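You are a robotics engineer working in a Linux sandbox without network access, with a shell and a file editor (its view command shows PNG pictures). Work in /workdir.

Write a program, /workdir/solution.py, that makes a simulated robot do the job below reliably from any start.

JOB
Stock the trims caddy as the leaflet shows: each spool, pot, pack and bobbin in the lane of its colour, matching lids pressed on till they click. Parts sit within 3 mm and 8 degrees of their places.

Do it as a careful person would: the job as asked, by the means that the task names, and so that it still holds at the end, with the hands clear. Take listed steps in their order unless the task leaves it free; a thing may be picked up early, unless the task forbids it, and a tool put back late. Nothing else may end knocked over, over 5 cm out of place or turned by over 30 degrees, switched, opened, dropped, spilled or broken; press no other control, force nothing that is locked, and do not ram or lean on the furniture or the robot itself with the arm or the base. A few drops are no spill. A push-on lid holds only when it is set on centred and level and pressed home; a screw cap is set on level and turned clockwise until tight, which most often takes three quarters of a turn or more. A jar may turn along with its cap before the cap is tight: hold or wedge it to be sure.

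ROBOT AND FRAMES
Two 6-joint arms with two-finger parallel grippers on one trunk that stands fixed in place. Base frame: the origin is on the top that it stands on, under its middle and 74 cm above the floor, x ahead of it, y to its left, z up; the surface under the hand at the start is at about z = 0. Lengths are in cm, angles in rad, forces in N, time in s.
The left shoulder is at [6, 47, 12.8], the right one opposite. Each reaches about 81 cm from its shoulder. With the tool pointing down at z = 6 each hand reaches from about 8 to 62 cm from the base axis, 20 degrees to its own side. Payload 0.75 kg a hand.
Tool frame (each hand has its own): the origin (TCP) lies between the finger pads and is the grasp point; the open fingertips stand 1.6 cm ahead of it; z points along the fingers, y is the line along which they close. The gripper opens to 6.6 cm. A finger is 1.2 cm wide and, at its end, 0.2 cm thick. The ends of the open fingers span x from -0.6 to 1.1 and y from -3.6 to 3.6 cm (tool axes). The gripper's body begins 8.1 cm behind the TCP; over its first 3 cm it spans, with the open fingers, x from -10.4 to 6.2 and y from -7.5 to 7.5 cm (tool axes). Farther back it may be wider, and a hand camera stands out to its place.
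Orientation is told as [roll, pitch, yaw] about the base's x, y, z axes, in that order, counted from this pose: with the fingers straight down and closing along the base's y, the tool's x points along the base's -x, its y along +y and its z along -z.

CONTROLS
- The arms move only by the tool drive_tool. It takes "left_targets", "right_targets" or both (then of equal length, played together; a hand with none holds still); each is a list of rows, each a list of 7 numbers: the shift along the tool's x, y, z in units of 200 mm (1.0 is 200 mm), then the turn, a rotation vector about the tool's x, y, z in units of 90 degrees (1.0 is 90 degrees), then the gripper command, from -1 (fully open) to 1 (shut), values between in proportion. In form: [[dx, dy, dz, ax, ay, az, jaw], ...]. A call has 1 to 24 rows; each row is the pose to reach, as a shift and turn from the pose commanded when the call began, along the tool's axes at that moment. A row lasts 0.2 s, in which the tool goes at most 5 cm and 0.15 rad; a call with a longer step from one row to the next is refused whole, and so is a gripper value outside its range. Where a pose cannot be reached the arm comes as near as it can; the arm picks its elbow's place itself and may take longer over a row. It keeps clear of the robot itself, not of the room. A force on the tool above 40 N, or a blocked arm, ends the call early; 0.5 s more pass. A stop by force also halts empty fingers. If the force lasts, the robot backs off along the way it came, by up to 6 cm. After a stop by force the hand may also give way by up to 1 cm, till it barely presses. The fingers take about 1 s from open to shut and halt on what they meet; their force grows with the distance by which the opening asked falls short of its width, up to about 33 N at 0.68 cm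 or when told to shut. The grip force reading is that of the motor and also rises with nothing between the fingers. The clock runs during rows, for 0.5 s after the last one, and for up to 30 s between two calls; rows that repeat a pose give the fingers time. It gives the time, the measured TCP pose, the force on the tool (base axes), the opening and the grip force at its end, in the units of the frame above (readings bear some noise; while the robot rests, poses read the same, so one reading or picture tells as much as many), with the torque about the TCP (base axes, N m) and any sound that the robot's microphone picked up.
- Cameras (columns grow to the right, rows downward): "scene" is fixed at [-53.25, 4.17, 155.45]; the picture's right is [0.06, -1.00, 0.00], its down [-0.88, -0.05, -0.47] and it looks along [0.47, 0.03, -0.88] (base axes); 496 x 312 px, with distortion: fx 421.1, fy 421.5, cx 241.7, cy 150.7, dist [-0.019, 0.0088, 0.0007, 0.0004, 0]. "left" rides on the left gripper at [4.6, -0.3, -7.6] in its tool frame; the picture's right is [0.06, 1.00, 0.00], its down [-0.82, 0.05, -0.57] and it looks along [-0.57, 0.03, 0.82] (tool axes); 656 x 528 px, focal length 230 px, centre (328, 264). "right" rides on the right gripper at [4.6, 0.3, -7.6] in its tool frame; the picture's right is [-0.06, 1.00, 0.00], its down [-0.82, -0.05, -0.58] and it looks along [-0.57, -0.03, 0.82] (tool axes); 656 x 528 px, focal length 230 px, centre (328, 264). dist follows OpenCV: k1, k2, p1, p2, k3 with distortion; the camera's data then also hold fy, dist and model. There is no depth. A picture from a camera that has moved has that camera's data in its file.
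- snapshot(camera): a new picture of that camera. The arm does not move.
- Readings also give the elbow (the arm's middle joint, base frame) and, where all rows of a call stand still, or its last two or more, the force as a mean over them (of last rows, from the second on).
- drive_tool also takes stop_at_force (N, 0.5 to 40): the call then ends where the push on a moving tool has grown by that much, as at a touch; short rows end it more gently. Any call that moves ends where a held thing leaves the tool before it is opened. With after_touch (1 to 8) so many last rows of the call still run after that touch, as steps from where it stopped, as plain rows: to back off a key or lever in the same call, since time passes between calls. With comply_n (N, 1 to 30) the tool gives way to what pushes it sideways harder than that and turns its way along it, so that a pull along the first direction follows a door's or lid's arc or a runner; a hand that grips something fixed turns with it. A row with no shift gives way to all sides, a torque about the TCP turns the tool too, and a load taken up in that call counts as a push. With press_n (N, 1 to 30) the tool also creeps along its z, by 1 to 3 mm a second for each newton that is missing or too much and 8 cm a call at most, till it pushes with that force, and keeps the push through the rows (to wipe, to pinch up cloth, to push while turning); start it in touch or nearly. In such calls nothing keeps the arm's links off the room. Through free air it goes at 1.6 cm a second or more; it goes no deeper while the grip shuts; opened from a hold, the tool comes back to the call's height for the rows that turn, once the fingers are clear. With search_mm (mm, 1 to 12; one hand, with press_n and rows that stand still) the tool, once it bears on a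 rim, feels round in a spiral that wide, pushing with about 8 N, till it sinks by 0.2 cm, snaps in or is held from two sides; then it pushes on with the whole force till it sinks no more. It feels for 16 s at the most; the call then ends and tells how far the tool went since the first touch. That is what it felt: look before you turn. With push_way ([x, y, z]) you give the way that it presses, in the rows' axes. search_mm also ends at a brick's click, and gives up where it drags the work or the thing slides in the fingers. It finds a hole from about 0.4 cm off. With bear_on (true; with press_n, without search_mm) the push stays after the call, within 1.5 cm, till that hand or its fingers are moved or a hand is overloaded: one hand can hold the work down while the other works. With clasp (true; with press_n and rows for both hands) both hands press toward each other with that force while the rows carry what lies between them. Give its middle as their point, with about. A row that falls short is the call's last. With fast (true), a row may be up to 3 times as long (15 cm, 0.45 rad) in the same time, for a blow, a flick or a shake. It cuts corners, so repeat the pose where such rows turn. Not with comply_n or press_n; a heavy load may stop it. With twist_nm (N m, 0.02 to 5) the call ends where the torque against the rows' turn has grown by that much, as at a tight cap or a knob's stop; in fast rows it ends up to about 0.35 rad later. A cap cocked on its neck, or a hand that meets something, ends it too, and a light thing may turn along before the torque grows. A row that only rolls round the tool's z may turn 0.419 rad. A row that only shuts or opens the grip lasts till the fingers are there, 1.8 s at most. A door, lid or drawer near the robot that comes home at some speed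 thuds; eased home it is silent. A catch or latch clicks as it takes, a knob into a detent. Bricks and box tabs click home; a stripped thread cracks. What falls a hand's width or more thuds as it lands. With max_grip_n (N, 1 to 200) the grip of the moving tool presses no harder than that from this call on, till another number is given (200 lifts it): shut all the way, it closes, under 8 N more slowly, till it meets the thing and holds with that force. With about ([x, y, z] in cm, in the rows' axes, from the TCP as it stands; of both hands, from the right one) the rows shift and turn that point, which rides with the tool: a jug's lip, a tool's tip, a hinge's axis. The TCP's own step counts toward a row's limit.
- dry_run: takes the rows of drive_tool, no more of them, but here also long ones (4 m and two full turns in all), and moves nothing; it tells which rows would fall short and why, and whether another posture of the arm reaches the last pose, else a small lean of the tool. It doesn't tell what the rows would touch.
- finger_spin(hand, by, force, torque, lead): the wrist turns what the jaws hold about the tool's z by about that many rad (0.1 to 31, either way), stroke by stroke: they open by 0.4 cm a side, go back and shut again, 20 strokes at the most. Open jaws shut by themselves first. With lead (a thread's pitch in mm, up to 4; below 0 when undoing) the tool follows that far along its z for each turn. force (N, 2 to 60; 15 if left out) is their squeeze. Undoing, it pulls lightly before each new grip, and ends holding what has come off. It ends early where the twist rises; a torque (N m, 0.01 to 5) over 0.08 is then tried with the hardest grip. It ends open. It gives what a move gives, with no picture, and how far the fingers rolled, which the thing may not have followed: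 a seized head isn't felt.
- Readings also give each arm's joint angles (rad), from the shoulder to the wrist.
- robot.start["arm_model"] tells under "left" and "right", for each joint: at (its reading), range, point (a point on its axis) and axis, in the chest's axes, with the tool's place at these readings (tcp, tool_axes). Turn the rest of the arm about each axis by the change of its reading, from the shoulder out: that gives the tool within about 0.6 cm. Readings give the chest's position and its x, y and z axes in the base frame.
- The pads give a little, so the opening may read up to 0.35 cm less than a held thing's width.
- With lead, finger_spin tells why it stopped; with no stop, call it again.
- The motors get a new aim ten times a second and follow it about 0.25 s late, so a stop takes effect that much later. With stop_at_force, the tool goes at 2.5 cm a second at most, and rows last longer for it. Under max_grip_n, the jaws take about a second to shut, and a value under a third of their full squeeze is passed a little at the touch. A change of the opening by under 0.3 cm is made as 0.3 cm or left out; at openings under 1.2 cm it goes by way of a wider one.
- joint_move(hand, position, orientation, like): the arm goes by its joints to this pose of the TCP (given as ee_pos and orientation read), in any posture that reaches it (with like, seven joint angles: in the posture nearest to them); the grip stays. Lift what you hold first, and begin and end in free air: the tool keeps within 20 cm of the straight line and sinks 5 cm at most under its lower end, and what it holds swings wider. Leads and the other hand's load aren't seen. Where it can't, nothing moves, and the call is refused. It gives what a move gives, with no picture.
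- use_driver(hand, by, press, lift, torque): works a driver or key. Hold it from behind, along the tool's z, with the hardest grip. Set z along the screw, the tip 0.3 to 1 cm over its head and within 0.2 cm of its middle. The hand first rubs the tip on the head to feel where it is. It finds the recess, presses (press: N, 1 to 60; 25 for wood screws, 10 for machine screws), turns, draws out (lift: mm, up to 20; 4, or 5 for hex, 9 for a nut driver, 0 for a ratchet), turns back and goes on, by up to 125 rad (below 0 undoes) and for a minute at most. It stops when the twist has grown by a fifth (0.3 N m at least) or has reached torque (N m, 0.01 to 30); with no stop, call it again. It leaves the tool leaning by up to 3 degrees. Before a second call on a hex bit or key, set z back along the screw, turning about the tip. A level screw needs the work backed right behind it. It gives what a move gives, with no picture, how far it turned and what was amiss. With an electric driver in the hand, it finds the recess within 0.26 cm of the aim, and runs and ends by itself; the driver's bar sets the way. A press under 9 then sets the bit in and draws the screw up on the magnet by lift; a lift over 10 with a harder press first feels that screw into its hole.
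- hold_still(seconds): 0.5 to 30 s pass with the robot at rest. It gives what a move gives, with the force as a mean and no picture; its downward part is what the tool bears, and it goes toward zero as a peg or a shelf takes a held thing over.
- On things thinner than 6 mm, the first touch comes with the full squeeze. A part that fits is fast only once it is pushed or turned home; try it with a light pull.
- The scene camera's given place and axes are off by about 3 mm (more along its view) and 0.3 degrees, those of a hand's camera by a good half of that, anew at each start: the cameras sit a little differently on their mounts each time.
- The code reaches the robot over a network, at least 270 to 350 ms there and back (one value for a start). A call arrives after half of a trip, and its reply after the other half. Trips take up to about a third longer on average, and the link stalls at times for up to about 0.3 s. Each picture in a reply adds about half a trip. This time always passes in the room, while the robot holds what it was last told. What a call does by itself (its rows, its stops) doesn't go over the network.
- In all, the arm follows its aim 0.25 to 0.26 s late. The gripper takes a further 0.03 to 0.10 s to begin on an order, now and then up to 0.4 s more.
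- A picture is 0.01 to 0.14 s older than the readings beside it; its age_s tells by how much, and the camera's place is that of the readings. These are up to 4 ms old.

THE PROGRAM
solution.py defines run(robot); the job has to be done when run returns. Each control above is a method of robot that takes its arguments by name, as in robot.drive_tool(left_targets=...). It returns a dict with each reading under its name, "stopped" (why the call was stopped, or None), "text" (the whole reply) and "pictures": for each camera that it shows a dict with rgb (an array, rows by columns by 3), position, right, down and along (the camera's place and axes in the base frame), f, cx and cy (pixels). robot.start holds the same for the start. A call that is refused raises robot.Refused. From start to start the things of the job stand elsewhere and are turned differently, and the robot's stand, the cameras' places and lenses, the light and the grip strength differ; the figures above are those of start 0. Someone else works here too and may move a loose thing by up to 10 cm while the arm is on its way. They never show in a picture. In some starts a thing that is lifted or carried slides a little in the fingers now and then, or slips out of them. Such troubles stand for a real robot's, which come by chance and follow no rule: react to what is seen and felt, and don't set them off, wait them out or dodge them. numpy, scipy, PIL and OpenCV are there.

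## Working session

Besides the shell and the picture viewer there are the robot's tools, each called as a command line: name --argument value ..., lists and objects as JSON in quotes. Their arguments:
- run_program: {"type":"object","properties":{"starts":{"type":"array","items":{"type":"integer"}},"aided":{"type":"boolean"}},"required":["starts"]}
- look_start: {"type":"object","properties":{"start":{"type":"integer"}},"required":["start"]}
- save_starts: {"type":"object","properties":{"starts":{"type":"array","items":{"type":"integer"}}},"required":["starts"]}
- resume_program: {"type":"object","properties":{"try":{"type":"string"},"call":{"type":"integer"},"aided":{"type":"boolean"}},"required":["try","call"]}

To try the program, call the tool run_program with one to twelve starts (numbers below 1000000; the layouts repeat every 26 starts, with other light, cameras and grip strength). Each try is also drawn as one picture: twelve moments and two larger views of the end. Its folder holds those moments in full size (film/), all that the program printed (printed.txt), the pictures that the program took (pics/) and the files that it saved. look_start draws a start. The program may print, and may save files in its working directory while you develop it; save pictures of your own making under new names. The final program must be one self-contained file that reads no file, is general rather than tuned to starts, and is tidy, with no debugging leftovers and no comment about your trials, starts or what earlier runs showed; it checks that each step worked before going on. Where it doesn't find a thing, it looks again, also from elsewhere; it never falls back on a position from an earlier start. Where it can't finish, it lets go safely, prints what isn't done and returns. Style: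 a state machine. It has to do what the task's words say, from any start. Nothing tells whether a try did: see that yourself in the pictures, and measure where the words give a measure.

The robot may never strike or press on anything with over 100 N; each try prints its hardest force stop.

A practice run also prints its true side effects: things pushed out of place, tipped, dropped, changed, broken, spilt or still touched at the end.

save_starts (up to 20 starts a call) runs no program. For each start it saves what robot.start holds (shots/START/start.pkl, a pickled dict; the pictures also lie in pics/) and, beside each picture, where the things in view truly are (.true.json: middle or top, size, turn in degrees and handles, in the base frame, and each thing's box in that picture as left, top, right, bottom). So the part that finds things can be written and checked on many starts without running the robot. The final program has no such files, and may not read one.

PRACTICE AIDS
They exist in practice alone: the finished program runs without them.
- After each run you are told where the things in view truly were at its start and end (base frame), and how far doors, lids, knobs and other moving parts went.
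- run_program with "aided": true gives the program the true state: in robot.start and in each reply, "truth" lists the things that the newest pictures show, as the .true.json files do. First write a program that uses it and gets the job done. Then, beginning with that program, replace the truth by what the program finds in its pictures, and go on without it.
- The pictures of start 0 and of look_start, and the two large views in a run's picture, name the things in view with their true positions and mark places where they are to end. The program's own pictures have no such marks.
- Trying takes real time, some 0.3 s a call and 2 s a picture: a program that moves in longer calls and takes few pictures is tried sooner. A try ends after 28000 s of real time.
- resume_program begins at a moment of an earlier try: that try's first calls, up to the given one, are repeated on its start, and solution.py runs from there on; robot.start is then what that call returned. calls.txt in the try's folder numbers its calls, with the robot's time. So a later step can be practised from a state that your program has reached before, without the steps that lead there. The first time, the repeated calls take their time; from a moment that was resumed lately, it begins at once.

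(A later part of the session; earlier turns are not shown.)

```bash
cd /workdir && ls -la . src dev && wc -l src/*.py dev/*.py && ls runs | head -80
```

```text
.:
total 80
drwxr-xr-x  9 agent agent  4096 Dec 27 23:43 .
drwxr-xr-x 22 root  root   4096 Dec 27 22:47 ..
drwxr-xr-x  2 agent agent  4096 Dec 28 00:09 dev
drwxr-xr-x  2 agent agent  4096 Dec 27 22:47 pics
drwxr-xr-x 27 agent agent  4096 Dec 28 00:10 runs
drwxr-xr-x 28 agent agent  4096 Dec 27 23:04 shots
-rw-r--r--  1 agent agent 40627 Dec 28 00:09 solution.py
drwxr-xr-x  2 agent agent  4096 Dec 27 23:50 src
drwxr-xr-x  3 agent agent  4096 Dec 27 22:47 start0
drwxr-xr-x  2 agent agent  4096 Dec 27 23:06 v

dev:
total 600
drwxr-xr-x 2 agent agent   4096 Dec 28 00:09 .
drwxr-xr-x 9 agent agent   4096 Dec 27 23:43 ..
-rw-r--r-- 1 agent agent   1248 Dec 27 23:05 base0.py
-rw-r--r-- 1 agent agent    485 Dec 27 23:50 build.py
-rw-r--r-- 1 agent agent    982 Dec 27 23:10 c.pkl
-rw-r--r-- 1 agent agent   1187 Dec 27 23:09 c1.py
-rw-r--r-- 1 agent agent    984 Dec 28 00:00 devhook.py
-rw-r--r-- 1 agent agent   1389 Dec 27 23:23 fing.py
-rw-r--r-- 1 agent agent   4549 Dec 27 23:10 fitcaddy.py
-rw-r--r-- 1 agent agent   2759 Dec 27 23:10 kin0.py
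-rw-r--r-- 1 agent agent 503617 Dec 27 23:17 kinerr.pkl
-rw-r--r-- 1 agent agent   3822 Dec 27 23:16 kinerr.py
-rw-r--r-- 1 agent agent   1927 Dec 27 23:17 kinfit.py
-rw-r--r-- 1 agent agent   3824 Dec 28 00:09 lib.py
-rw-r--r-- 1 agent agent    412 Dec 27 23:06 mont.py
-rw-r--r-- 1 agent agent    772 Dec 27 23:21 plot.py
-rw-r--r-- 1 agent agent    359 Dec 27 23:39 show.py
-rw-r--r-- 1 agent agent   2109 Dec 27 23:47 t_cal.py
-rw-r--r-- 1 agent agent   1876 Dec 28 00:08 t_dims.py
-rw-r--r-- 1 agent agent    572 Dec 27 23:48 t_f.py
-rw-r--r-- 1 agent agent   1818 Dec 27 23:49 t_fing.py
-rw-r--r-- 1 agent agent    665 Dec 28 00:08 t_stairs.py
-rw-r--r-- 1 agent agent   3743 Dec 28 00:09 x0.py
-rw-r--r-- 1 agent agent   6012 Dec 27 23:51 x1.py
-rw-r--r-- 1 agent agent   1419 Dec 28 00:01 x2.py
-rw-r--r-- 1 agent agent   2131 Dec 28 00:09 x3.py

src:
total 48
drwxr-xr-x 2 agent agent  4096 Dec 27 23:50 .
drwxr-xr-x 9 agent agent  4096 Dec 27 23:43 ..
-rw-r--r-- 1 agent agent  5056 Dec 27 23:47 a_geometry.py
-rw-r--r-- 1 agent agent 11112 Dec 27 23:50 b_view.py
-rw-r--r-- 1 agent agent  8029 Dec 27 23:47 c_landmarks.py
-rw-r--r-- 1 agent agent  3969 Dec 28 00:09 d_shapes.py
-rw-r--r-- 1 agent agent  5514 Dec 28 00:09 f_arm.py
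  145 src/a_geometry.py
  226 src/b_view.py
  155 src/c_landmarks.py
   83 src/d_shapes.py
  113 src/f_arm.py
   24 dev/base0.py
    9 dev/build.py
   16 dev/c1.py
   18 dev/devhook.py
   20 dev/fing.py
   80 dev/fitcaddy.py
   48 dev/kin0.py
   57 dev/kinerr.py
   31 dev/kinfit.py
   68 dev/lib.py
    8 dev/mont.py
   11 dev/plot.py
    7 dev/show.py
   34 dev/t_cal.py
   30 dev/t_dims.py
   12 dev/t_f.py
   31 dev/t_fing.py
    8 dev/t_stairs.py
   56 dev/x0.py
   88 dev/x1.py
   23 dev/x2.py
   30 dev/x3.py
 1431 total
003_start1
004_start0
005_start0
006_start0
007_start11
007_start4
008_start2
008_start30
009_start20
010_start0
010_start1
010_start15
010_start17
010_start22
010_start24
010_start3
010_start4
010_start6
010_start9
011_start13
011_start2
012_start13
012_start2
013_start13
013_start2
```

```bash
cd /workdir && cat src/a_geometry.py src/b_view.py
```

```text
"""Stock the trims caddy in the leaflet's order: bobbins, pots, lids, packs, spools.

Lengths are in cm and angles in rad. A pose is a 4 x 4 matrix; most helpers also take stacks of them.
"""
import copy
from dataclasses import dataclass

import cv2
import numpy as np
from scipy.ndimage import gaussian_filter1d
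from scipy.optimize import least_squares
from scipy.spatial.transform import Rotation

cv2.setNumThreads(1)


# ---------------------------------------------------------------- geometry

UP = np.array([0.0, 0.0, 1.0])
DOWNWARD = np.diag([-1.0, 1.0, -1.0])


def unit(v):
    return v / (np.linalg.norm(v, axis=-1, keepdims=True) + 1e-12)


def turn(axis, angle):
    """Rotation matrices about the x (0), y (1) or z (2) axis."""
    i, j = (axis + 1) % 3, (axis + 2) % 3
    R = np.zeros(np.shape(angle) + (3, 3))
    R[..., axis, axis] = 1
    R[..., i, i] = R[..., j, j] = np.cos(angle)
    R[..., j, i] = np.sin(angle)
    R[..., i, j] = -np.sin(angle)
    return R


def rotation(vector):
    vector = np.array(vector, float)
    return Rotation.from_rotvec(vector.reshape(-1, 3)).as_matrix().reshape(vector.shape + (3,))


def frame(R=np.eye(3), p=(0, 0, 0)):
    T = np.zeros(np.broadcast_shapes(np.shape(R)[:-2], np.shape(p)[:-1]) + (4, 4))
    T[..., :3, :3], T[..., :3, 3], T[..., 3, 3] = R, p, 1
    return T


def shift(x=0.0, y=0.0, z=0.0):
    return frame(p=(x, y, z))


def invert(T):
    Rt = np.swapaxes(T[..., :3, :3], -1, -2)
    return frame(Rt, -(Rt @ T[..., :3, 3:])[..., 0])


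def carry(T, points):
    return points @ np.swapaxes(T[..., :3, :3], -1, -2) + T[..., None, :3, 3]


def nudge(step):
    """The pose made of a shift and a rotation vector."""
    step = np.asarray(step, float)
    return frame(rotation(step[..., 3:]), step[..., :3])


def step_between(A, B):
    """The shift and rotation vector that lead from A to B, in the axes of A."""
    D = invert(A) @ B
    spin = Rotation.from_matrix(D[..., :3, :3].reshape(-1, 3, 3)).as_rotvec()
    return np.concatenate([D[..., :3, 3], spin.reshape(D.shape[:-2] + (3,))], -1)


def heading(T):
    return np.arctan2(T[..., 1, 0], T[..., 0, 0])


def slant(T):
    """The angle between a pose's z axis and the vertical."""
    return np.arccos(np.clip(T[..., 2, 2], -1, 1))


def aim(yaw, lean=0.0, roll=0.0):
    """A tool orientation whose fingers lean from straight down toward the given heading."""
    return turn(2, yaw) @ turn(1, -np.asarray(lean)) @ DOWNWARD @ turn(2, roll)


def grid(*axes):
    return np.stack(np.meshgrid(*axes, indexing="ij"), -1).reshape(-1, len(axes))


def span(low, high, step):
    return np.linspace(low, high, int(np.ceil(abs(high - low) / step - 1e-9)) + 1)


# ---------------------------------------------------------------- arm kinematics

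SHOULDERS = {"left": np.array([6, 47, 12.8]), "right": np.array([6, -47, 12.8])}
UPPER_ARM = np.array([5.955, 0, 30.0])
FOREARM, HAND = 30.0, 19.97
WRIST_TO_TOOL = np.array([[0, 0, 1.0], [0, 1, 0], [-1, 0, 0]])


def arm_chain(shoulder, q):
    """Elbow, wrist and tool pose for the six joint angles."""
    upper = turn(2, q[..., 0]) @ turn(1, q[..., 1])
    elbow = shoulder + upper @ UPPER_ARM
    fore = upper @ turn(1, q[..., 2] - np.pi / 2)
    wrist = elbow + FOREARM * fore[..., 0]
    hand = fore @ turn(0, q[..., 3]) @ turn(1, q[..., 4]) @ turn(0, q[..., 5])
    return elbow, wrist, frame(hand @ WRIST_TO_TOOL, wrist + HAND * hand[..., 0])


def arm_joints(shoulder, T):
    """Joint angles for a tool pose; NaN where it is out of reach."""
    wrist = T[..., :3, 3] - HAND * T[..., :3, 2] - shoulder
    radius, height = np.hypot(wrist[..., 0], wrist[..., 1]), wrist[..., 2]
    far, upper = np.hypot(radius, height), np.linalg.norm(UPPER_ARM)
    cosine = (upper ** 2 + far ** 2 - FOREARM ** 2) / (2 * upper * far)
    rise = np.arctan2(radius, height) - np.arccos(np.where(abs(cosine) <= 1, cosine, np.nan))
    waist = np.arctan2(wrist[..., 1], wrist[..., 0])
    lift = rise - np.arctan2(UPPER_ARM[0], UPPER_ARM[2])
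    dip = np.arctan2(radius - upper * np.sin(rise), height - upper * np.cos(rise))
    fore = turn(2, waist) @ turn(1, dip - np.pi / 2)
    M = np.swapaxes(fore, -1, -2) @ T[..., :3, :3] @ WRIST_TO_TOOL.T
    return np.stack([waist, lift, dip - lift, np.arctan2(M[..., 1, 0], -M[..., 2, 0]),
                     np.arccos(np.clip(M[..., 0, 0], -1, 1)), np.arctan2(M[..., 0, 1], M[..., 0, 2])], -1)


class Calibration:
    """How an arm's true tool pose differs from its readings: joint, base and tool offsets."""

    SPREAD = np.r_[0.012, 0.015, 0.02, 0.035, 0.04, 0.04, [0.5] * 3, [0.004] * 3, [0.25] * 3, [0.005] * 3]

    def __init__(self, side, offsets=np.zeros(18)):
        self.offsets = offsets
        self.base = shift(*SHOULDERS[side]) @ nudge(offsets[6:12])
        self.tip = nudge(offsets[12:])

    def pose(self, q):
        return self.base @ arm_chain(np.zeros(3), q + self.offsets[:6])[2] @ self.tip

    def joints(self, T):
        return arm_joints(np.zeros(3), invert(self.base) @ T @ invert(self.tip)) - self.offsets[:6]


# ---------------------------------------------------------------- pictures and edge fitting

GREY, BLACK, PINK, GREEN, WOOD, HIDDEN = range(6)
TABLE_LEVEL = 140.0
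FINGER_TIP, FINGER_MIDDLE = 1.65, 0.29
# Points on a finger are given as x, distance outside the pad, z. The outline is what the hand camera sees.
FINGER_OUTLINE = np.array([[-1.11, 0.25, -1.0], [-0.18, 0.0, 1.67], [0.77, 0.0, 1.67], [0.77, 0.3, 1.67],
                           [1.33, 1.41, -1.0]])
FINGER_HULLS = (np.vstack([FINGER_OUTLINE, [[1.75, 2.2, -3.0], [-2.15, 0.5, -4.0], [-2.4, 0.4, -5.5], [0, 0.2, -8.1]]]),
                np.array([[2.4, 0.9, -4.0], [2.4, 2.5, -4.0], [2.6, 2.6, -4.8], [2.8, 2.7, -7.0], [0, 0.2, -8.1],
                          [-2.15, 0.5, -4.0]]))


def on_finger(points, gap, sign):
    return (points + (0, gap / 2, 0)) * (1, sign, 1)


def table_colour(pictures):
    """The mean colour of the bright, nearly neutral surfaces, which are mostly the table."""
    pixels = np.vstack([cv2.blur(rgb[:200], (5, 5))[::6, ::6].reshape(-1, 3) for rgb in pictures]) + 1.0
    level = pixels.mean(1)
    chroma = -np.diff(np.log(pixels), axis=1)
    bright = level > np.percentile(level, 55)
    cast = np.median(chroma[bright], 0)
    for radius in (0.15, 0.1, 0.06, 0.06):
        distance = np.linalg.norm(chroma - cast, axis=1)
        near = distance <= max(radius, np.percentile(distance[bright], 10))
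        cast = np.median(chroma[near & bright], 0)
    return np.median(pixels[near & (level > 0.5 * np.median(level[bright]))], 0)


def classify(rgb):
    soft = cv2.GaussianBlur(rgb.astype(np.float32), (0, 0), 1.0)
    logs = np.log(soft + 10)
    red, yellow = logs[..., 0] - logs[..., 1], logs[..., 1] - logs[..., 2]
    level = soft.mean(2) / TABLE_LEVEL
    kinds = np.where(level < 0.52, BLACK, GREY).astype(np.uint8)
    kinds[(red < -0.085) & (level > 0.3)] = GREEN
    kinds[(red > 0.19) & (level > 0.17)] = PINK
    kinds[(yellow > 0.17) & (red > 0.08) & (yellow > 0.55 * red) & (level > 0.17)] = WOOD
    return kinds


class View:
    """A white-balanced picture from a hand camera, with the joint angles at which it was taken."""

    def __init__(self, arm, picture):
        self.arm, self.q, self.gap = arm, arm.q.copy(), arm.gap
        self.focal, self.centre = picture["f"], np.array([picture["cx"], picture["cy"]]) - 0.5
        self.rgb = np.clip(picture["rgb"] * (TABLE_LEVEL / arm.table_colour) + 0.5, 0, 255).astype(np.uint8)
        self.kinds = classify(self.rgb)
        self.size = np.array(self.kinds.shape[::-1])
        self.clear = np.zeros(self.kinds.shape, np.uint8)
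        self.clear[3:-35, 3:-3] = 1
        self.locate()

    def locate(self):
        self.tool = self.arm.calibration.pose(self.q)
        self.pose = self.tool @ self.arm.mount
        self.eye = self.pose[:3, 3]

    def project(self, points):
        local = (points - self.eye) @ self.pose[:3, :3]
        depth = local[..., 2]
        return local[..., :2] / np.maximum(depth, 0.3)[..., None] * self.focal + self.centre, depth

    def rays(self, pixels):
        local = np.concatenate([(pixels - self.centre) / self.focal, np.ones(pixels.shape[:-1] + (1,))], -1)
        return local @ self.pose[:3, :3].T

    def read(self, image, pixels, outside=0):
        at = np.rint(pixels).astype(int)
        inside = ((at >= 0) & (at < self.size)).all(-1)
        at = np.where(inside[..., None], at, 0)
        return np.where(inside, image[at[..., 1], at[..., 0]], outside)

    def blank(self, mask, points, margin=2):
        """Clear a mask where the convex body with these corner points shows."""
        pixels, depth = self.project(points)
        if (depth > 0.3).sum() > 2:
            hull = cv2.convexHull(np.rint(np.clip(pixels[depth > 0.3], -8000, 8000)).astype(np.int32))
            cv2.fillConvexPoly(mask, hull, 0)
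            cv2.polylines(mask, [hull], True, 0, 2 * margin + 1)

    def mask(self, bodies=(), margin=3):
        """Where neither the fingers nor the given bodies hide the scene."""
        mask = self.clear.copy()
        for sign in (-1, 1):
            for hull in FINGER_HULLS:
                self.blank(mask, carry(self.tool, on_finger(hull, self.gap, sign)), margin)
        for points in bodies:
            self.blank(mask, points)
        return mask


@dataclass
class Fit:
    pose: np.ndarray
    information: np.ndarray
    support: float
    count: int


def edge_offsets(view, pixels, normals, reach, channel):
    """How far along each normal the likeliest edge lies, and how clear it is (0 to 1)."""
    steps = np.arange(-np.ceil(reach) - 2, np.ceil(reach) + 2.01, 0.5)
    spots = pixels[:, None] + steps[:, None] * normals[:, None]
    across = (normals[:, ::-1] * (1, -1))[:, None]
    profile = sum(cv2.remap(view.rgb, (spots + k * across).astype(np.float32), None, cv2.INTER_CUBIC,
                            borderMode=cv2.BORDER_REPLICATE).astype(np.float32) for k in (-1, 0, 1)) / 3
    slope = 2 * gaussian_filter1d(profile, 1.2, axis=1, order=1)
    strength = np.sqrt((slope ** 2).mean(2)) if channel is None else np.maximum(-slope @ np.float32(channel), 0)
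    knee = 2.0 + 0.03 * profile.mean(2)
    clarity = (strength ** 2 / (strength ** 2 + knee ** 2))[:, 1:-1]
    before, here, after = strength[:, :-2], strength[:, 1:-1], strength[:, 2:]
    peak = (here > before) & (here >= after) & (abs(steps[1:-1]) <= reach)
    offsets = steps[1:-1] + 0.25 * (after - before) / np.maximum(2 * here - before - after, 1e-6)
    merit = np.where(peak, clarity * here ** 0.3 * np.exp(-(steps[1:-1] / reach) ** 2), 0)
    best = np.arange(len(pixels)), merit.argmax(1)
    return np.where(peak[best], offsets[best], 0), np.where(peak[best], clarity[best], 0)


def fit_outline(outline, views, masks, pose, spread, reaches, channel=None, slack=0.0, anchor=None):
    """Move a model until its edges lie on those in the views.

    outline(eye) gives edge points and tangents in the model's frame; seen from the eye, the model lies to
    the left of each tangent. spread is the uncertainty of the anchor pose, slack that of each view's place.
    """
    anchor = pose if anchor is None else anchor
    prior = np.diag(np.asarray(spread, float) ** -2) if np.ndim(spread) == 1 else np.linalg.inv(spread)
    drifts = np.zeros((len(views), 2))
    size = 6 + drifts.size
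    for reach in reaches:
        rows, offsets, clarities = [np.zeros((0, size))], [[]], [[]]
        for index, (view, mask) in enumerate(zip(views, masks)):
            points, tangents = outline(carry(invert(pose), view.eye[None])[0])
            to_camera = invert(view.pose) @ pose
            pixels, depth = view.project(carry(pose, points))
            scale = view.focal / np.maximum(depth, 0.3)
            pixels += drifts[index] * scale[:, None]
            seen = (depth > 1.5) & (view.read(mask, pixels) > 0)
            if not seen.any():
                continue
            points, pixels, scale = points[seen], pixels[seen], scale[seen, None]
            slopes = (pixels - view.centre) / view.focal
            along = tangents[seen] @ to_camera[:3, :3].T
            normals = unit(along[:, :2] - slopes * along[:, 2:])[:, ::-1] * (-1, 1)
            offset, clarity = edge_offsets(view, pixels, normals, reach, channel)
            clarity *= view.read(mask, pixels + offset[:, None] * normals)
            pull = np.c_[normals, -(normals * slopes).sum(1)] * scale @ to_camera[:3, :3]
            row = np.zeros((len(points), size))
            row[:, :3], row[:, 3:6] = pull, np.cross(points, pull)
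            row[:, 6 + 2 * index:8 + 2 * index] = normals * scale
            rows.append(row), offsets.append(offset), clarities.append(clarity)
        rows, offsets, clarities = np.vstack(rows), np.concatenate(offsets), np.concatenate(clarities)
        stiffness = np.eye(size) / max(slack, 1e-4) ** 2
        stiffness[:6, :6] = prior
        back = stiffness @ np.r_[step_between(pose, anchor), -drifts.ravel()]
        step = np.zeros(size)
        for width in (0.6 * reach, 0.35 * reach, 0.25 * reach):
            weights = clarities / (1 + ((offsets - rows @ step) / max(width, 0.45)) ** 2) ** 2
            normal = rows.T @ (rows * weights[:, None]) / max(1.0, 0.3 * reach) ** 2
            step = np.linalg.solve(normal + stiffness, rows.T @ (weights * offsets) / max(1.0, 0.3 * reach) ** 2 + back)
        pose = pose @ nudge(step[:6])
        drifts += step[6:].reshape(-1, 2)
    hits = clarities * np.exp(-((offsets - rows @ step) / 1.0) ** 2)
    return Fit(pose, normal[:6, :6], hits.sum() / max(len(hits), 1), len(hits))


def segment(start, end, step, trim=0.0):
    """Edge points and tangents along a straight line."""
    start, end = np.asarray(start, float), np.asarray(end, float)
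    length = np.linalg.norm(end - start)
    tangent = (end - start) / length
    places = span(trim, length - trim, step)[:, None]
    return np.c_[start + places * tangent, np.tile(tangent, (len(places), 1))]


def rectangle(x, y, z, half_x, half_y, step):
    corners = np.array([[1, -1, 0], [1, 1, 0], [-1, 1, 0], [-1, -1, 0]]) * (half_x, half_y, 0) + (x, y, z)
    return np.vstack([segment(corners[k - 1], corners[k], step, 0.25) for k in range(4)])


def circle(x, y, z, radius, count):
    angles = (np.arange(count) + 0.5) * 2 * np.pi / count
    cos, sin, one = np.cos(angles), np.sin(angles), np.ones(count)
    return np.c_[x + radius * cos, y + radius * sin, z * one, -sin, cos, 0 * one]


def reverse(edges):
    return edges * (1, 1, 1, -1, -1, -1)


def box_corners(low, high):
    return grid(*zip(low, high)).astype(float)


def fit_mount(views):
    """The camera's true place on the hand, from where the finger ends show in views with one opening."""
    view = copy.copy(views[0])
    view.rgb = np.mean([other.rgb for other in views], 0).astype(np.uint8)
    edges = []
    for sign in (-1, 1):
        corners = on_finger(FINGER_OUTLINE, view.gap, sign)
        lines = np.vstack([segment(corners[k], corners[k + 1], 0.1, 0.15) for k in (0, 1, 3)])
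        edges.append(lines if sign < 0 else reverse(lines))
    edges = np.vstack(edges)
    fit = fit_outline(lambda eye: (edges[:, :3], edges[:, 3:]), [view], [view.clear], view.tool,
                      [0.2, 0.15, 0.2, 0.002, 0.002, 0.002], (14, 10, 7, 5, 3, 2, 2), (-0.33, -0.33, -0.33))
    return invert(fit.pose) @ view.pose if fit.support > 0.4 else view.arm.mount


def climb(score, poses, spread, rounds=10, crowd=120, settle=None):
    """Improve poses by scoring ever narrower random crowds around the best ones so far."""
    random = np.random.default_rng(0)
    poses = poses.reshape(-1, 4, 4)
    for k in range(rounds):
        steps = random.standard_normal((crowd, 6)) * spread * 0.1 ** (k / rounds)
        fresh = poses[np.arange(crowd) % len(poses)] @ nudge(steps)
        fresh[-1] = poses[0] @ nudge(step_between(poses[0], poses).mean(0)) if k else poses[0]
        poses = np.concatenate([poses, settle(fresh) if settle else fresh])
        scores = score(poses)
        poses = poses[np.argsort(-scores)[:6]]
    return poses[0], scores.max()
```

```bash
cd /workdir && cat src/c_landmarks.py src/d_shapes.py src/f_arm.py
```

```text
# ---------------------------------------------------------------- the caddy and the boards

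COLOURS = ("black", "pink", "white")
LANES = {"black": -8.28, "pink": 0.0, "white": 8.28}
COLOUR_KINDS = {"black": BLACK, "pink": PINK, "white": GREY}
CADDY_HALF, CADDY_TOP, LANE_HALF = np.array([12.5, 10.5]), 1.8, np.array([3.44, 10.2])
PIN_Y, PIN_HEIGHT, PIN_RADIUS = -8.4, 1.6, 0.26
PEG_Y, PEG_HEIGHT, PEG_RADIUS = 7.6, 4.0, 0.35
RING_Y, RING_HEIGHT, RING_INNER, RING_OUTER = 0.8, 1.1, 2.08, 2.47
SLOT_Y, SLOT_HEIGHT, SLOT_INNER, SLOT_OUTER = -4.65, 1.38, np.array([2.71, 0.9]), np.array([3.1, 1.28])
BOARD_HALF, BOARD_TOP = np.array([13.5, 11.0]), 0.8


class Landmark:
    """A flat thing of known look that lies level on the table. Its frame is at the middle of its top."""

    height = channel = turns = edges = swatches = None

    def __init__(self):
        self.pose = None

    def outline(self, eye):
        return self.edges[:, :3], self.edges[:, 3:]

    def lay(self, x, y, yaw):
        return frame(turn(2, yaw), np.stack(np.broadcast_arrays(x, y, self.height), -1))

    def likeness(self, views, masks, poses, thinning=1):
        """How well the colours in the views suit each pose."""
        points, kinds, weights = (values[::thinning] for values in self.swatches)
        stakes = 0.4 * np.maximum(weights, 0) * (kinds != WOOD)
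        total = np.zeros(len(poses))
        for view, mask in zip(views, masks):
            visible = np.where(mask > 0, view.kinds, HIDDEN)
            for k in range(0, len(poses), 1000):
                seen = view.read(visible, view.project(carry(poses[k:k + 1000], points))[0], HIDDEN)
                total[k:k + 1000] += (seen == kinds) @ weights - (seen != HIDDEN) @ stakes
        return total

    def search(self, views, masks, xs, ys):
        """The level pose within the given ranges that suits the views best."""
        poses = self.lay(*grid(span(*xs, 2.0), span(*ys, 2.0), np.arange(0, self.turns, 0.26)).T)
        best = poses[np.argsort(-self.likeness(views, masks, poses, 7))[:12]]
        return climb(lambda T: self.likeness(views, masks, T), best, np.array([1.5, 1.5, 0, 0, 0, 0.15]), 7, 60)[0]

    def sight(self, view, mask, pose, doubt):
        """Fit it in one view, from a pose that may be off by about doubt cm."""
        spread = doubt * np.array([1, 1, 0.6, 0.03, 0.03, 0.04])
        start = pose
        if doubt > 0.3:
            def score(poses):
                return self.likeness([view], [mask], poses) - 2 * ((step_between(pose, poses) / spread) ** 2).sum(1)
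            start = climb(score, pose, spread, 12, 80)[0]
        return fit_outline(self.outline, [view], [mask], start, spread, (6, 4, 3, 2, 2), self.channel, anchor=pose)


class Board(Landmark):
    height, channel, turns = BOARD_TOP, (-1.7, 1.7, 0.0), np.pi
    edges = rectangle(0, 0, 0, *BOARD_HALF, 0.5)

    def __init__(self):
        super().__init__()
        inside = np.vstack([rectangle(0, 0, 0, *(BOARD_HALF - inset), 1.3)[:, :3] for inset in (0.2, 0.8, 2.0, 5.0)])
        outside = np.vstack([rectangle(0, 0, 0, *(BOARD_HALF + out), 1.3)[:, :3] for out in (0.2, 0.8, 2.0)])
        self.swatches = (np.vstack([inside, outside]), np.full(len(inside) + len(outside), GREEN),
                         np.r_[np.ones(len(inside)), np.full(len(outside), -0.8)])


class Caddy(Landmark):
    height, channel, turns = CADDY_TOP, (0.15, 1.1, -1.25), 2 * np.pi

    def __init__(self):
        super().__init__()
        edges, wood = [rectangle(0, 0, 0, *CADDY_HALF, 0.5)], [rectangle(0, 0, 0, *(CADDY_HALF - 0.2), 1.2)]
        patches = []
        for colour, x in LANES.items():
            edges += [reverse(rectangle(x, 0, 0, *LANE_HALF, 0.5)),
                      circle(x, RING_Y, RING_HEIGHT, RING_OUTER, 36),
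                      reverse(circle(x, RING_Y, RING_HEIGHT, RING_INNER, 36)),
                      rectangle(x, SLOT_Y, SLOT_HEIGHT, *SLOT_OUTER, 0.5),
                      reverse(rectangle(x, SLOT_Y, SLOT_HEIGHT, *SLOT_INNER, 0.5))]
            wood += [circle(x, RING_Y, RING_HEIGHT, (RING_INNER + RING_OUTER) / 2, 20),
                     rectangle(x, SLOT_Y, SLOT_HEIGHT, *(SLOT_INNER + SLOT_OUTER) / 2, 0.9),
                     rectangle(x, 0, 0, LANE_HALF[0] + 0.35, LANE_HALF[1] + 0.15, 1.2)]
            lane = grid(x + span(-3.1, 3.1, 1.3), np.r_[span(-9.8, -7, 1.4), -2.5, span(4, 9.8, 1.5)], [0])
            patches.append((lane, COLOUR_KINDS[colour], 0.4 if colour == "white" else 1.0))
            if colour != "white":
                patches.append((grid(x + span(-3, 3, 1.2), [-14, -12, 12, 14], [0]), COLOUR_KINDS[colour], -1.0))
        patches += [(np.vstack(wood)[:, :3], WOOD, 1.5),
                    (rectangle(0, 0, -1, *(CADDY_HALF + 1.2), 1.5)[:, :3], WOOD, -1.0)]
        self.edges = np.vstack(edges)
        self.swatches = (np.vstack([points for points, _, _ in patches]),
                         np.concatenate([np.full(len(points), kind) for points, kind, _ in patches]),
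                         np.concatenate([np.full(len(points), weight) for points, _, weight in patches]))

    def outline(self, eye):
        """Its edges between wood and paint, less those behind the walls of the rings and slots."""
        points = self.edges[:, :3]
        rise = (eye - points) / np.maximum(eye[2] - points[:, 2:], 0.1)
        hidden = np.zeros(len(points), bool)
        for z in (0.4, 0.8, RING_HEIGHT, SLOT_HEIGHT):
            x, y = (points + rise * (z - points[:, 2:]))[:, :2].T
            x = abs(x - np.clip(np.rint(x / LANES["white"]), -1, 1) * LANES["white"])
            wall = (x < SLOT_OUTER[0] + 0.15) & (abs(y - SLOT_Y) < SLOT_OUTER[1] + 0.15)
            wall |= (np.hypot(x, y - RING_Y) < RING_OUTER + 0.15) & (z <= RING_HEIGHT)
            hidden |= wall & (points[:, 2] < z - 0.1)
        return points[~hidden], self.edges[~hidden, 3:]


@dataclass
class Sighting:
    view: View
    landmark: Landmark
    relative: np.ndarray
    weight: np.ndarray

    @classmethod
    def of(cls, view, landmark, fit):
        seen = np.linalg.inv(fit.information / 2 + 1e-3 * np.eye(6))
        covariance = seen + np.diag(np.array([0.05, 0.05, 0.05, 0.002, 0.002, 0.002]) ** 2)
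        return cls(view, landmark, invert(view.pose) @ fit.pose, np.linalg.cholesky(np.linalg.inv(covariance)))


def calibrate(sightings):
    """Find the arms' offsets and the landmarks' poses that explain all sightings best."""
    arms = list({s.view.arm: None for s in sightings})
    landmarks = list({s.landmark: None for s in sightings})
    groups = [[s for s in sightings if s.view.arm is arm] for arm in arms]

    def unpack(x):
        offsets = x[:18 * len(arms)].reshape(-1, 18) * Calibration.SPREAD
        places = x[18 * len(arms):].reshape(-1, 3)
        return ([Calibration(arm.side, values) for arm, values in zip(arms, offsets)],
                {mark: mark.lay(*place) for mark, place in zip(landmarks, places)})

    def residuals(x):
        calibrations, poses = unpack(x)
        errors = [x[:18 * len(arms)]]
        for arm, calibration, group in zip(arms, calibrations, groups):
            cameras = calibration.pose(np.array([s.view.q for s in group])) @ arm.mount
            steps = step_between(cameras @ np.array([s.relative for s in group]),
                                 np.array([poses[s.landmark] for s in group]))
            scaled = np.einsum("ni,nij->nj", steps, np.array([s.weight for s in group]))
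            errors.append((scaled / (1 + (scaled ** 2).sum(1, keepdims=True) / 12) ** 0.35).ravel())
        return np.concatenate(errors)

    start = np.concatenate([arm.calibration.offsets / Calibration.SPREAD for arm in arms]
                           + [[*mark.pose[:2, 3], heading(mark.pose)] for mark in landmarks])
    calibrations, poses = unpack(least_squares(residuals, start, max_nfev=25, ftol=1e-4).x)
    for arm, calibration in zip(arms, calibrations):
        arm.calibration = calibration
    for mark, pose in poses.items():
        mark.pose = pose


# ---------------------------------------------------------------- the shapes of things

class Block:
    """A box, centred on its frame."""

    def __init__(self, *half):
        self.half = np.array(half, float)
        self.corners = box_corners(-self.half, self.half)
        pairs = [(a, b) for a in self.corners for b in self.corners if (a < b).sum() == 1 and (a <= b).all()]
        self.skin = np.vstack([segment(a, b, max(0.5, self.half.max() / 6))[:, :3] for a, b in pairs])
        self.edges = np.vstack([segment(a, b, max(0.17, self.half.max() / 20), 0.15 * self.half.min())
                                for a, b in pairs])

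    def distance(self, points):
        beyond = abs(points) - self.half
        return np.linalg.norm(np.maximum(beyond, 0), axis=-1) + np.minimum(beyond.max(-1), 0)

    def outline(self, eye):
        points = self.edges[:, :3]
        facing = (abs(points) > self.half - 1e-6) & (np.sign(points) * (eye - points) > 0)
        return points[facing.any(1)], self.edges[facing.any(1), 3:]


class Round:
    """A stack of cylinders (radius, bottom, top) about its frame's z axis, with the rims (radius, z) that show."""

    def __init__(self, sections, rims=()):
        self.sections = np.array(sections, float)
        radius, height = self.sections[:, 0].max(), self.sections[:, 2].max()
        self.half = np.array([radius, radius, height])
        self.corners = np.vstack([circle(0, 0, z, radius, 16)[:, :3] for z in (-height, height)])
        self.skin = np.vstack([circle(0, 0, z, radius, 20)[:, :3] for z in span(-height, height, 0.7)])
        self.edges = np.vstack([np.zeros((0, 6))] + [circle(0, 0, z, r, int(16 + 22 * r)) for r, z in rims])

    def distance(self, points):
        out, up = np.hypot(points[..., 0], points[..., 1]) - self.half[0], abs(points[..., 2]) - self.half[2]
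        return np.hypot(np.maximum(out, 0), np.maximum(up, 0)) + np.minimum(np.maximum(out, up), 0)

    def outline(self, eye):
        edges, away = [self.edges], np.hypot(*eye[:2])
        for radius, bottom, top in self.sections:
            if top - bottom > 0.7 and away > radius:
                for angle in np.arctan2(eye[1], eye[0]) + np.arccos(radius / away) * np.array([-1, 1]):
                    x, y = radius * np.cos(angle), radius * np.sin(angle)
                    edges.append(segment((x, y, bottom), (x, y, top), 0.22, 0.2))
        edges = np.vstack(edges)
        points, rays = edges[:, :3], eye - edges[:, :3]
        nearest = -(points * rays)[:, :2].sum(1) / ((rays[:, :2] ** 2).sum(1) + 1e-9)
        climb_rate = np.where(abs(rays[:, 2]) < 1e-6, 1e-6, rays[:, 2])
        hidden = np.zeros(len(edges), bool)
        for radius, bottom, top in self.sections:
            enter, leave = np.sort([(z - points[:, 2]) / climb_rate for z in (bottom + 0.003, top - 0.003)], 0)
            closest = points + rays * np.clip(nearest, np.maximum(enter, 0), leave)[:, None]
            hidden |= (leave > 0) & (np.hypot(closest[:, 0], closest[:, 1]) < radius - 0.003)
        return points[~hidden], edges[~hidden, 3:]


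def rod(radius, length):
    return Round([(radius, -length / 2, length / 2)])


SHAPES = {
    "bobbin": Round([(1.345, -0.5, 0.5)], [(1.345, 0.5), (1.345, -0.45), (0.32, 0.5), (0.32, -0.5)]),
    "pot": Round([(2.0, -1.65, 1.0), (1.8, 1.0, 1.65)], [(2.0, -1.62), (2.0, 1.0), (1.8, 1.65), (1.59, 1.65)]),
    "lid": Round([(2.052, -0.52, 0.37), (1.965, 0.37, 0.52)], [(2.052, -0.52), (2.052, 0.37), (1.965, 0.52)]),
    "pack": Block(2.6, 0.79, 2.09),
    "spool": Round([(1.79, -2.9, -2.75), (1.72, -2.75, 2.75), (1.79, 2.75, 2.9)],
                   [(1.79, 2.9), (1.79, -2.82), (0.405, 2.9), (0.405, -2.9)]),
}


@dataclass(eq=False)
class Body:
    shape: object
    pose: np.ndarray

    def distance(self, points):
        return self.shape.distance((points - self.pose[:3, 3]) @ self.pose[:3, :3])

    def corners(self):
        return carry(self.pose, self.shape.corners)


# ---------------------------------------------------------------- driving an arm

OPEN = 6.6
# Half the play that friction leaves between each joint and its command.
PLAY = np.array([2.3, 13.0, 6.5, 3.0, 3.5, 4.0]) / 1000


class Setback(Exception):
    """A step did not work out."""


class Arm:
    def __init__(self, robot, side):
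        self.robot, self.side, self.shoulder = robot, side, SHOULDERS[side]
        self.calibration = Calibration(side)
        self.opening = OPEN
        self.note(robot.start)
        self.command, self.sag = self.q, np.zeros(6)
        picture = robot.start["pictures"][side]
        axes = Rotation.from_matrix(np.array([picture[k] for k in ("right", "down", "along")]).T).as_matrix()
        self.mount = invert(self.pose) @ frame(axes, picture["position"])
        self.table_colour = table_colour([picture["rgb"]])

    def note(self, reply):
        turned = Rotation.from_euler("xyz", reply[self.side + "_orientation"]).as_matrix()
        self.q = arm_joints(self.shoulder, frame(turned @ DOWNWARD, reply[self.side + "_ee_pos"]))
        self.gap = reply[self.side + "_finger_gap"]
        self.force = np.array(reply[self.side + "_wrist_force"])

    @property
    def pose(self):
        return self.calibration.pose(self.q)

    def picture(self):
        return self.robot.snapshot(camera=self.side)["pictures"][self.side]

    def look(self):
        return View(self, self.picture())

    def play(self, path, **options):
        """Run through joint angles, a row each. Returns the last reply."""
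        before = self.q
        way = path[-1] - (path[-3] if len(path) > 2 else self.command)
        for k in range(0, len(path), 24):
            chunk = np.asarray(path[k:k + 24])
            steps = step_between(arm_chain(self.shoulder, self.command)[2], arm_chain(self.shoulder, chunk)[2])
            rows = np.c_[steps[:, :3] / 20, steps[:, 3:] / (np.pi / 2), np.full(len(steps), 1 - 2 * self.opening / OPEN)]
            reply = self.robot.drive_tool(**{self.side + "_targets": rows.tolist()}, **options)
            self.note(reply)
            self.command = self.q if reply["stopped"] else chunk[-1]
            if reply["stopped"]:
                break
        trail, moved = self.q - self.command, self.q - before
        trust = np.where(moved * way > 0, np.clip(abs(moved) / 0.004, 0, 0.6) + np.clip(abs(moved) / 0.2, 0, 0.4), 0)
        self.sag = self.sag + trust * (trail + np.sign(moved) * PLAY - self.sag)
        self.sag = np.clip(self.sag, trail - PLAY - 0.002, trail + PLAY + 0.002)
        return reply

    def anchor(self):
        """Make the commanded pose known exactly, by sending the arm to where it is."""
        T = arm_chain(self.shoulder, self.q)[2]
        self.command = self.q
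        angles = Rotation.from_matrix(T[:3, :3] @ DOWNWARD).as_euler("xyz")
        self.note(self.robot.joint_move(hand=self.side, position=T[:3, 3].tolist(), orientation=angles.tolist()))

    def follow(self, corners, speed=3.0, **options):
        """Glide through a list of joint angles at up to speed cm a row, easing in and out."""
        corners = np.vstack([self.command, corners])
        dense = np.vstack([corners[:1]] + [np.linspace(a, b, 21)[1:] for a, b in zip(corners, corners[1:])])
        poses = arm_chain(self.shoulder, dense)[2]
        steps = step_between(poses[:-1], poses[1:])
        efforts = np.max([np.linalg.norm(steps[:, :3], axis=1) / speed,
                          np.linalg.norm(steps[:, 3:], axis=1) / min(0.125, 0.06 * speed),
                          abs(np.diff(dense, axis=0)).max(1) / 0.14], 0)
        progress = np.r_[0, np.cumsum(efforts + 1e-9)]
        count = int(np.ceil(progress[-1])) + (2 if progress[-1] > 1 else 0)
        paces = np.minimum(1, 0.4 * np.minimum(np.arange(count) + 1, count - np.arange(count)))
        while paces.sum() < progress[-1]:
            paces = np.insert(paces, len(paces) // 2, 1)
        marks = np.cumsum(paces) * progress[-1] / paces.sum()
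        return self.play(np.array([np.interp(marks, progress, joint) for joint in dense.T]).T, **options)

    def line(self, start, end):
        """Joint angles along the straight way between two tool poses."""
        step = step_between(start, end)
        count = int(max(np.linalg.norm(step[:3]) / 1.5, np.linalg.norm(step[3:]) / 0.1)) + 1
        path = self.calibration.joints(start @ nudge(np.linspace(0, 1, count + 1)[1:, None] * step))
        if not np.isfinite(path).all():
            raise Setback("a pose is out of reach")
        return path

    def lead(self, goal, start):
        """The command that brings the joints from start to goal in spite of their friction."""
        way = goal - start
        return goal - np.where(abs(way) > 0.0007, self.sag - np.sign(way) * PLAY, self.q - self.command)

    def slide(self, target, speed=1.5, **options):
        """Move the tool along a straight line."""
        path = self.line(self.pose, target)
        return self.follow([self.lead(q, before) for q, before in zip(path, np.vstack([self.q, path]))], speed, **options)

    def settle(self, target, within=0.08, tries=4):
        """Close the gap that friction leaves between the tool and its target."""
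        for _ in range(tries):
            if np.linalg.norm(self.pose[:3, 3] - target[:3, 3]) < within:
                break
            self.slide(target, 0.3)

    def grip(self, opening, **options):
        self.opening = opening
        return self.play([self.command], **options)
```

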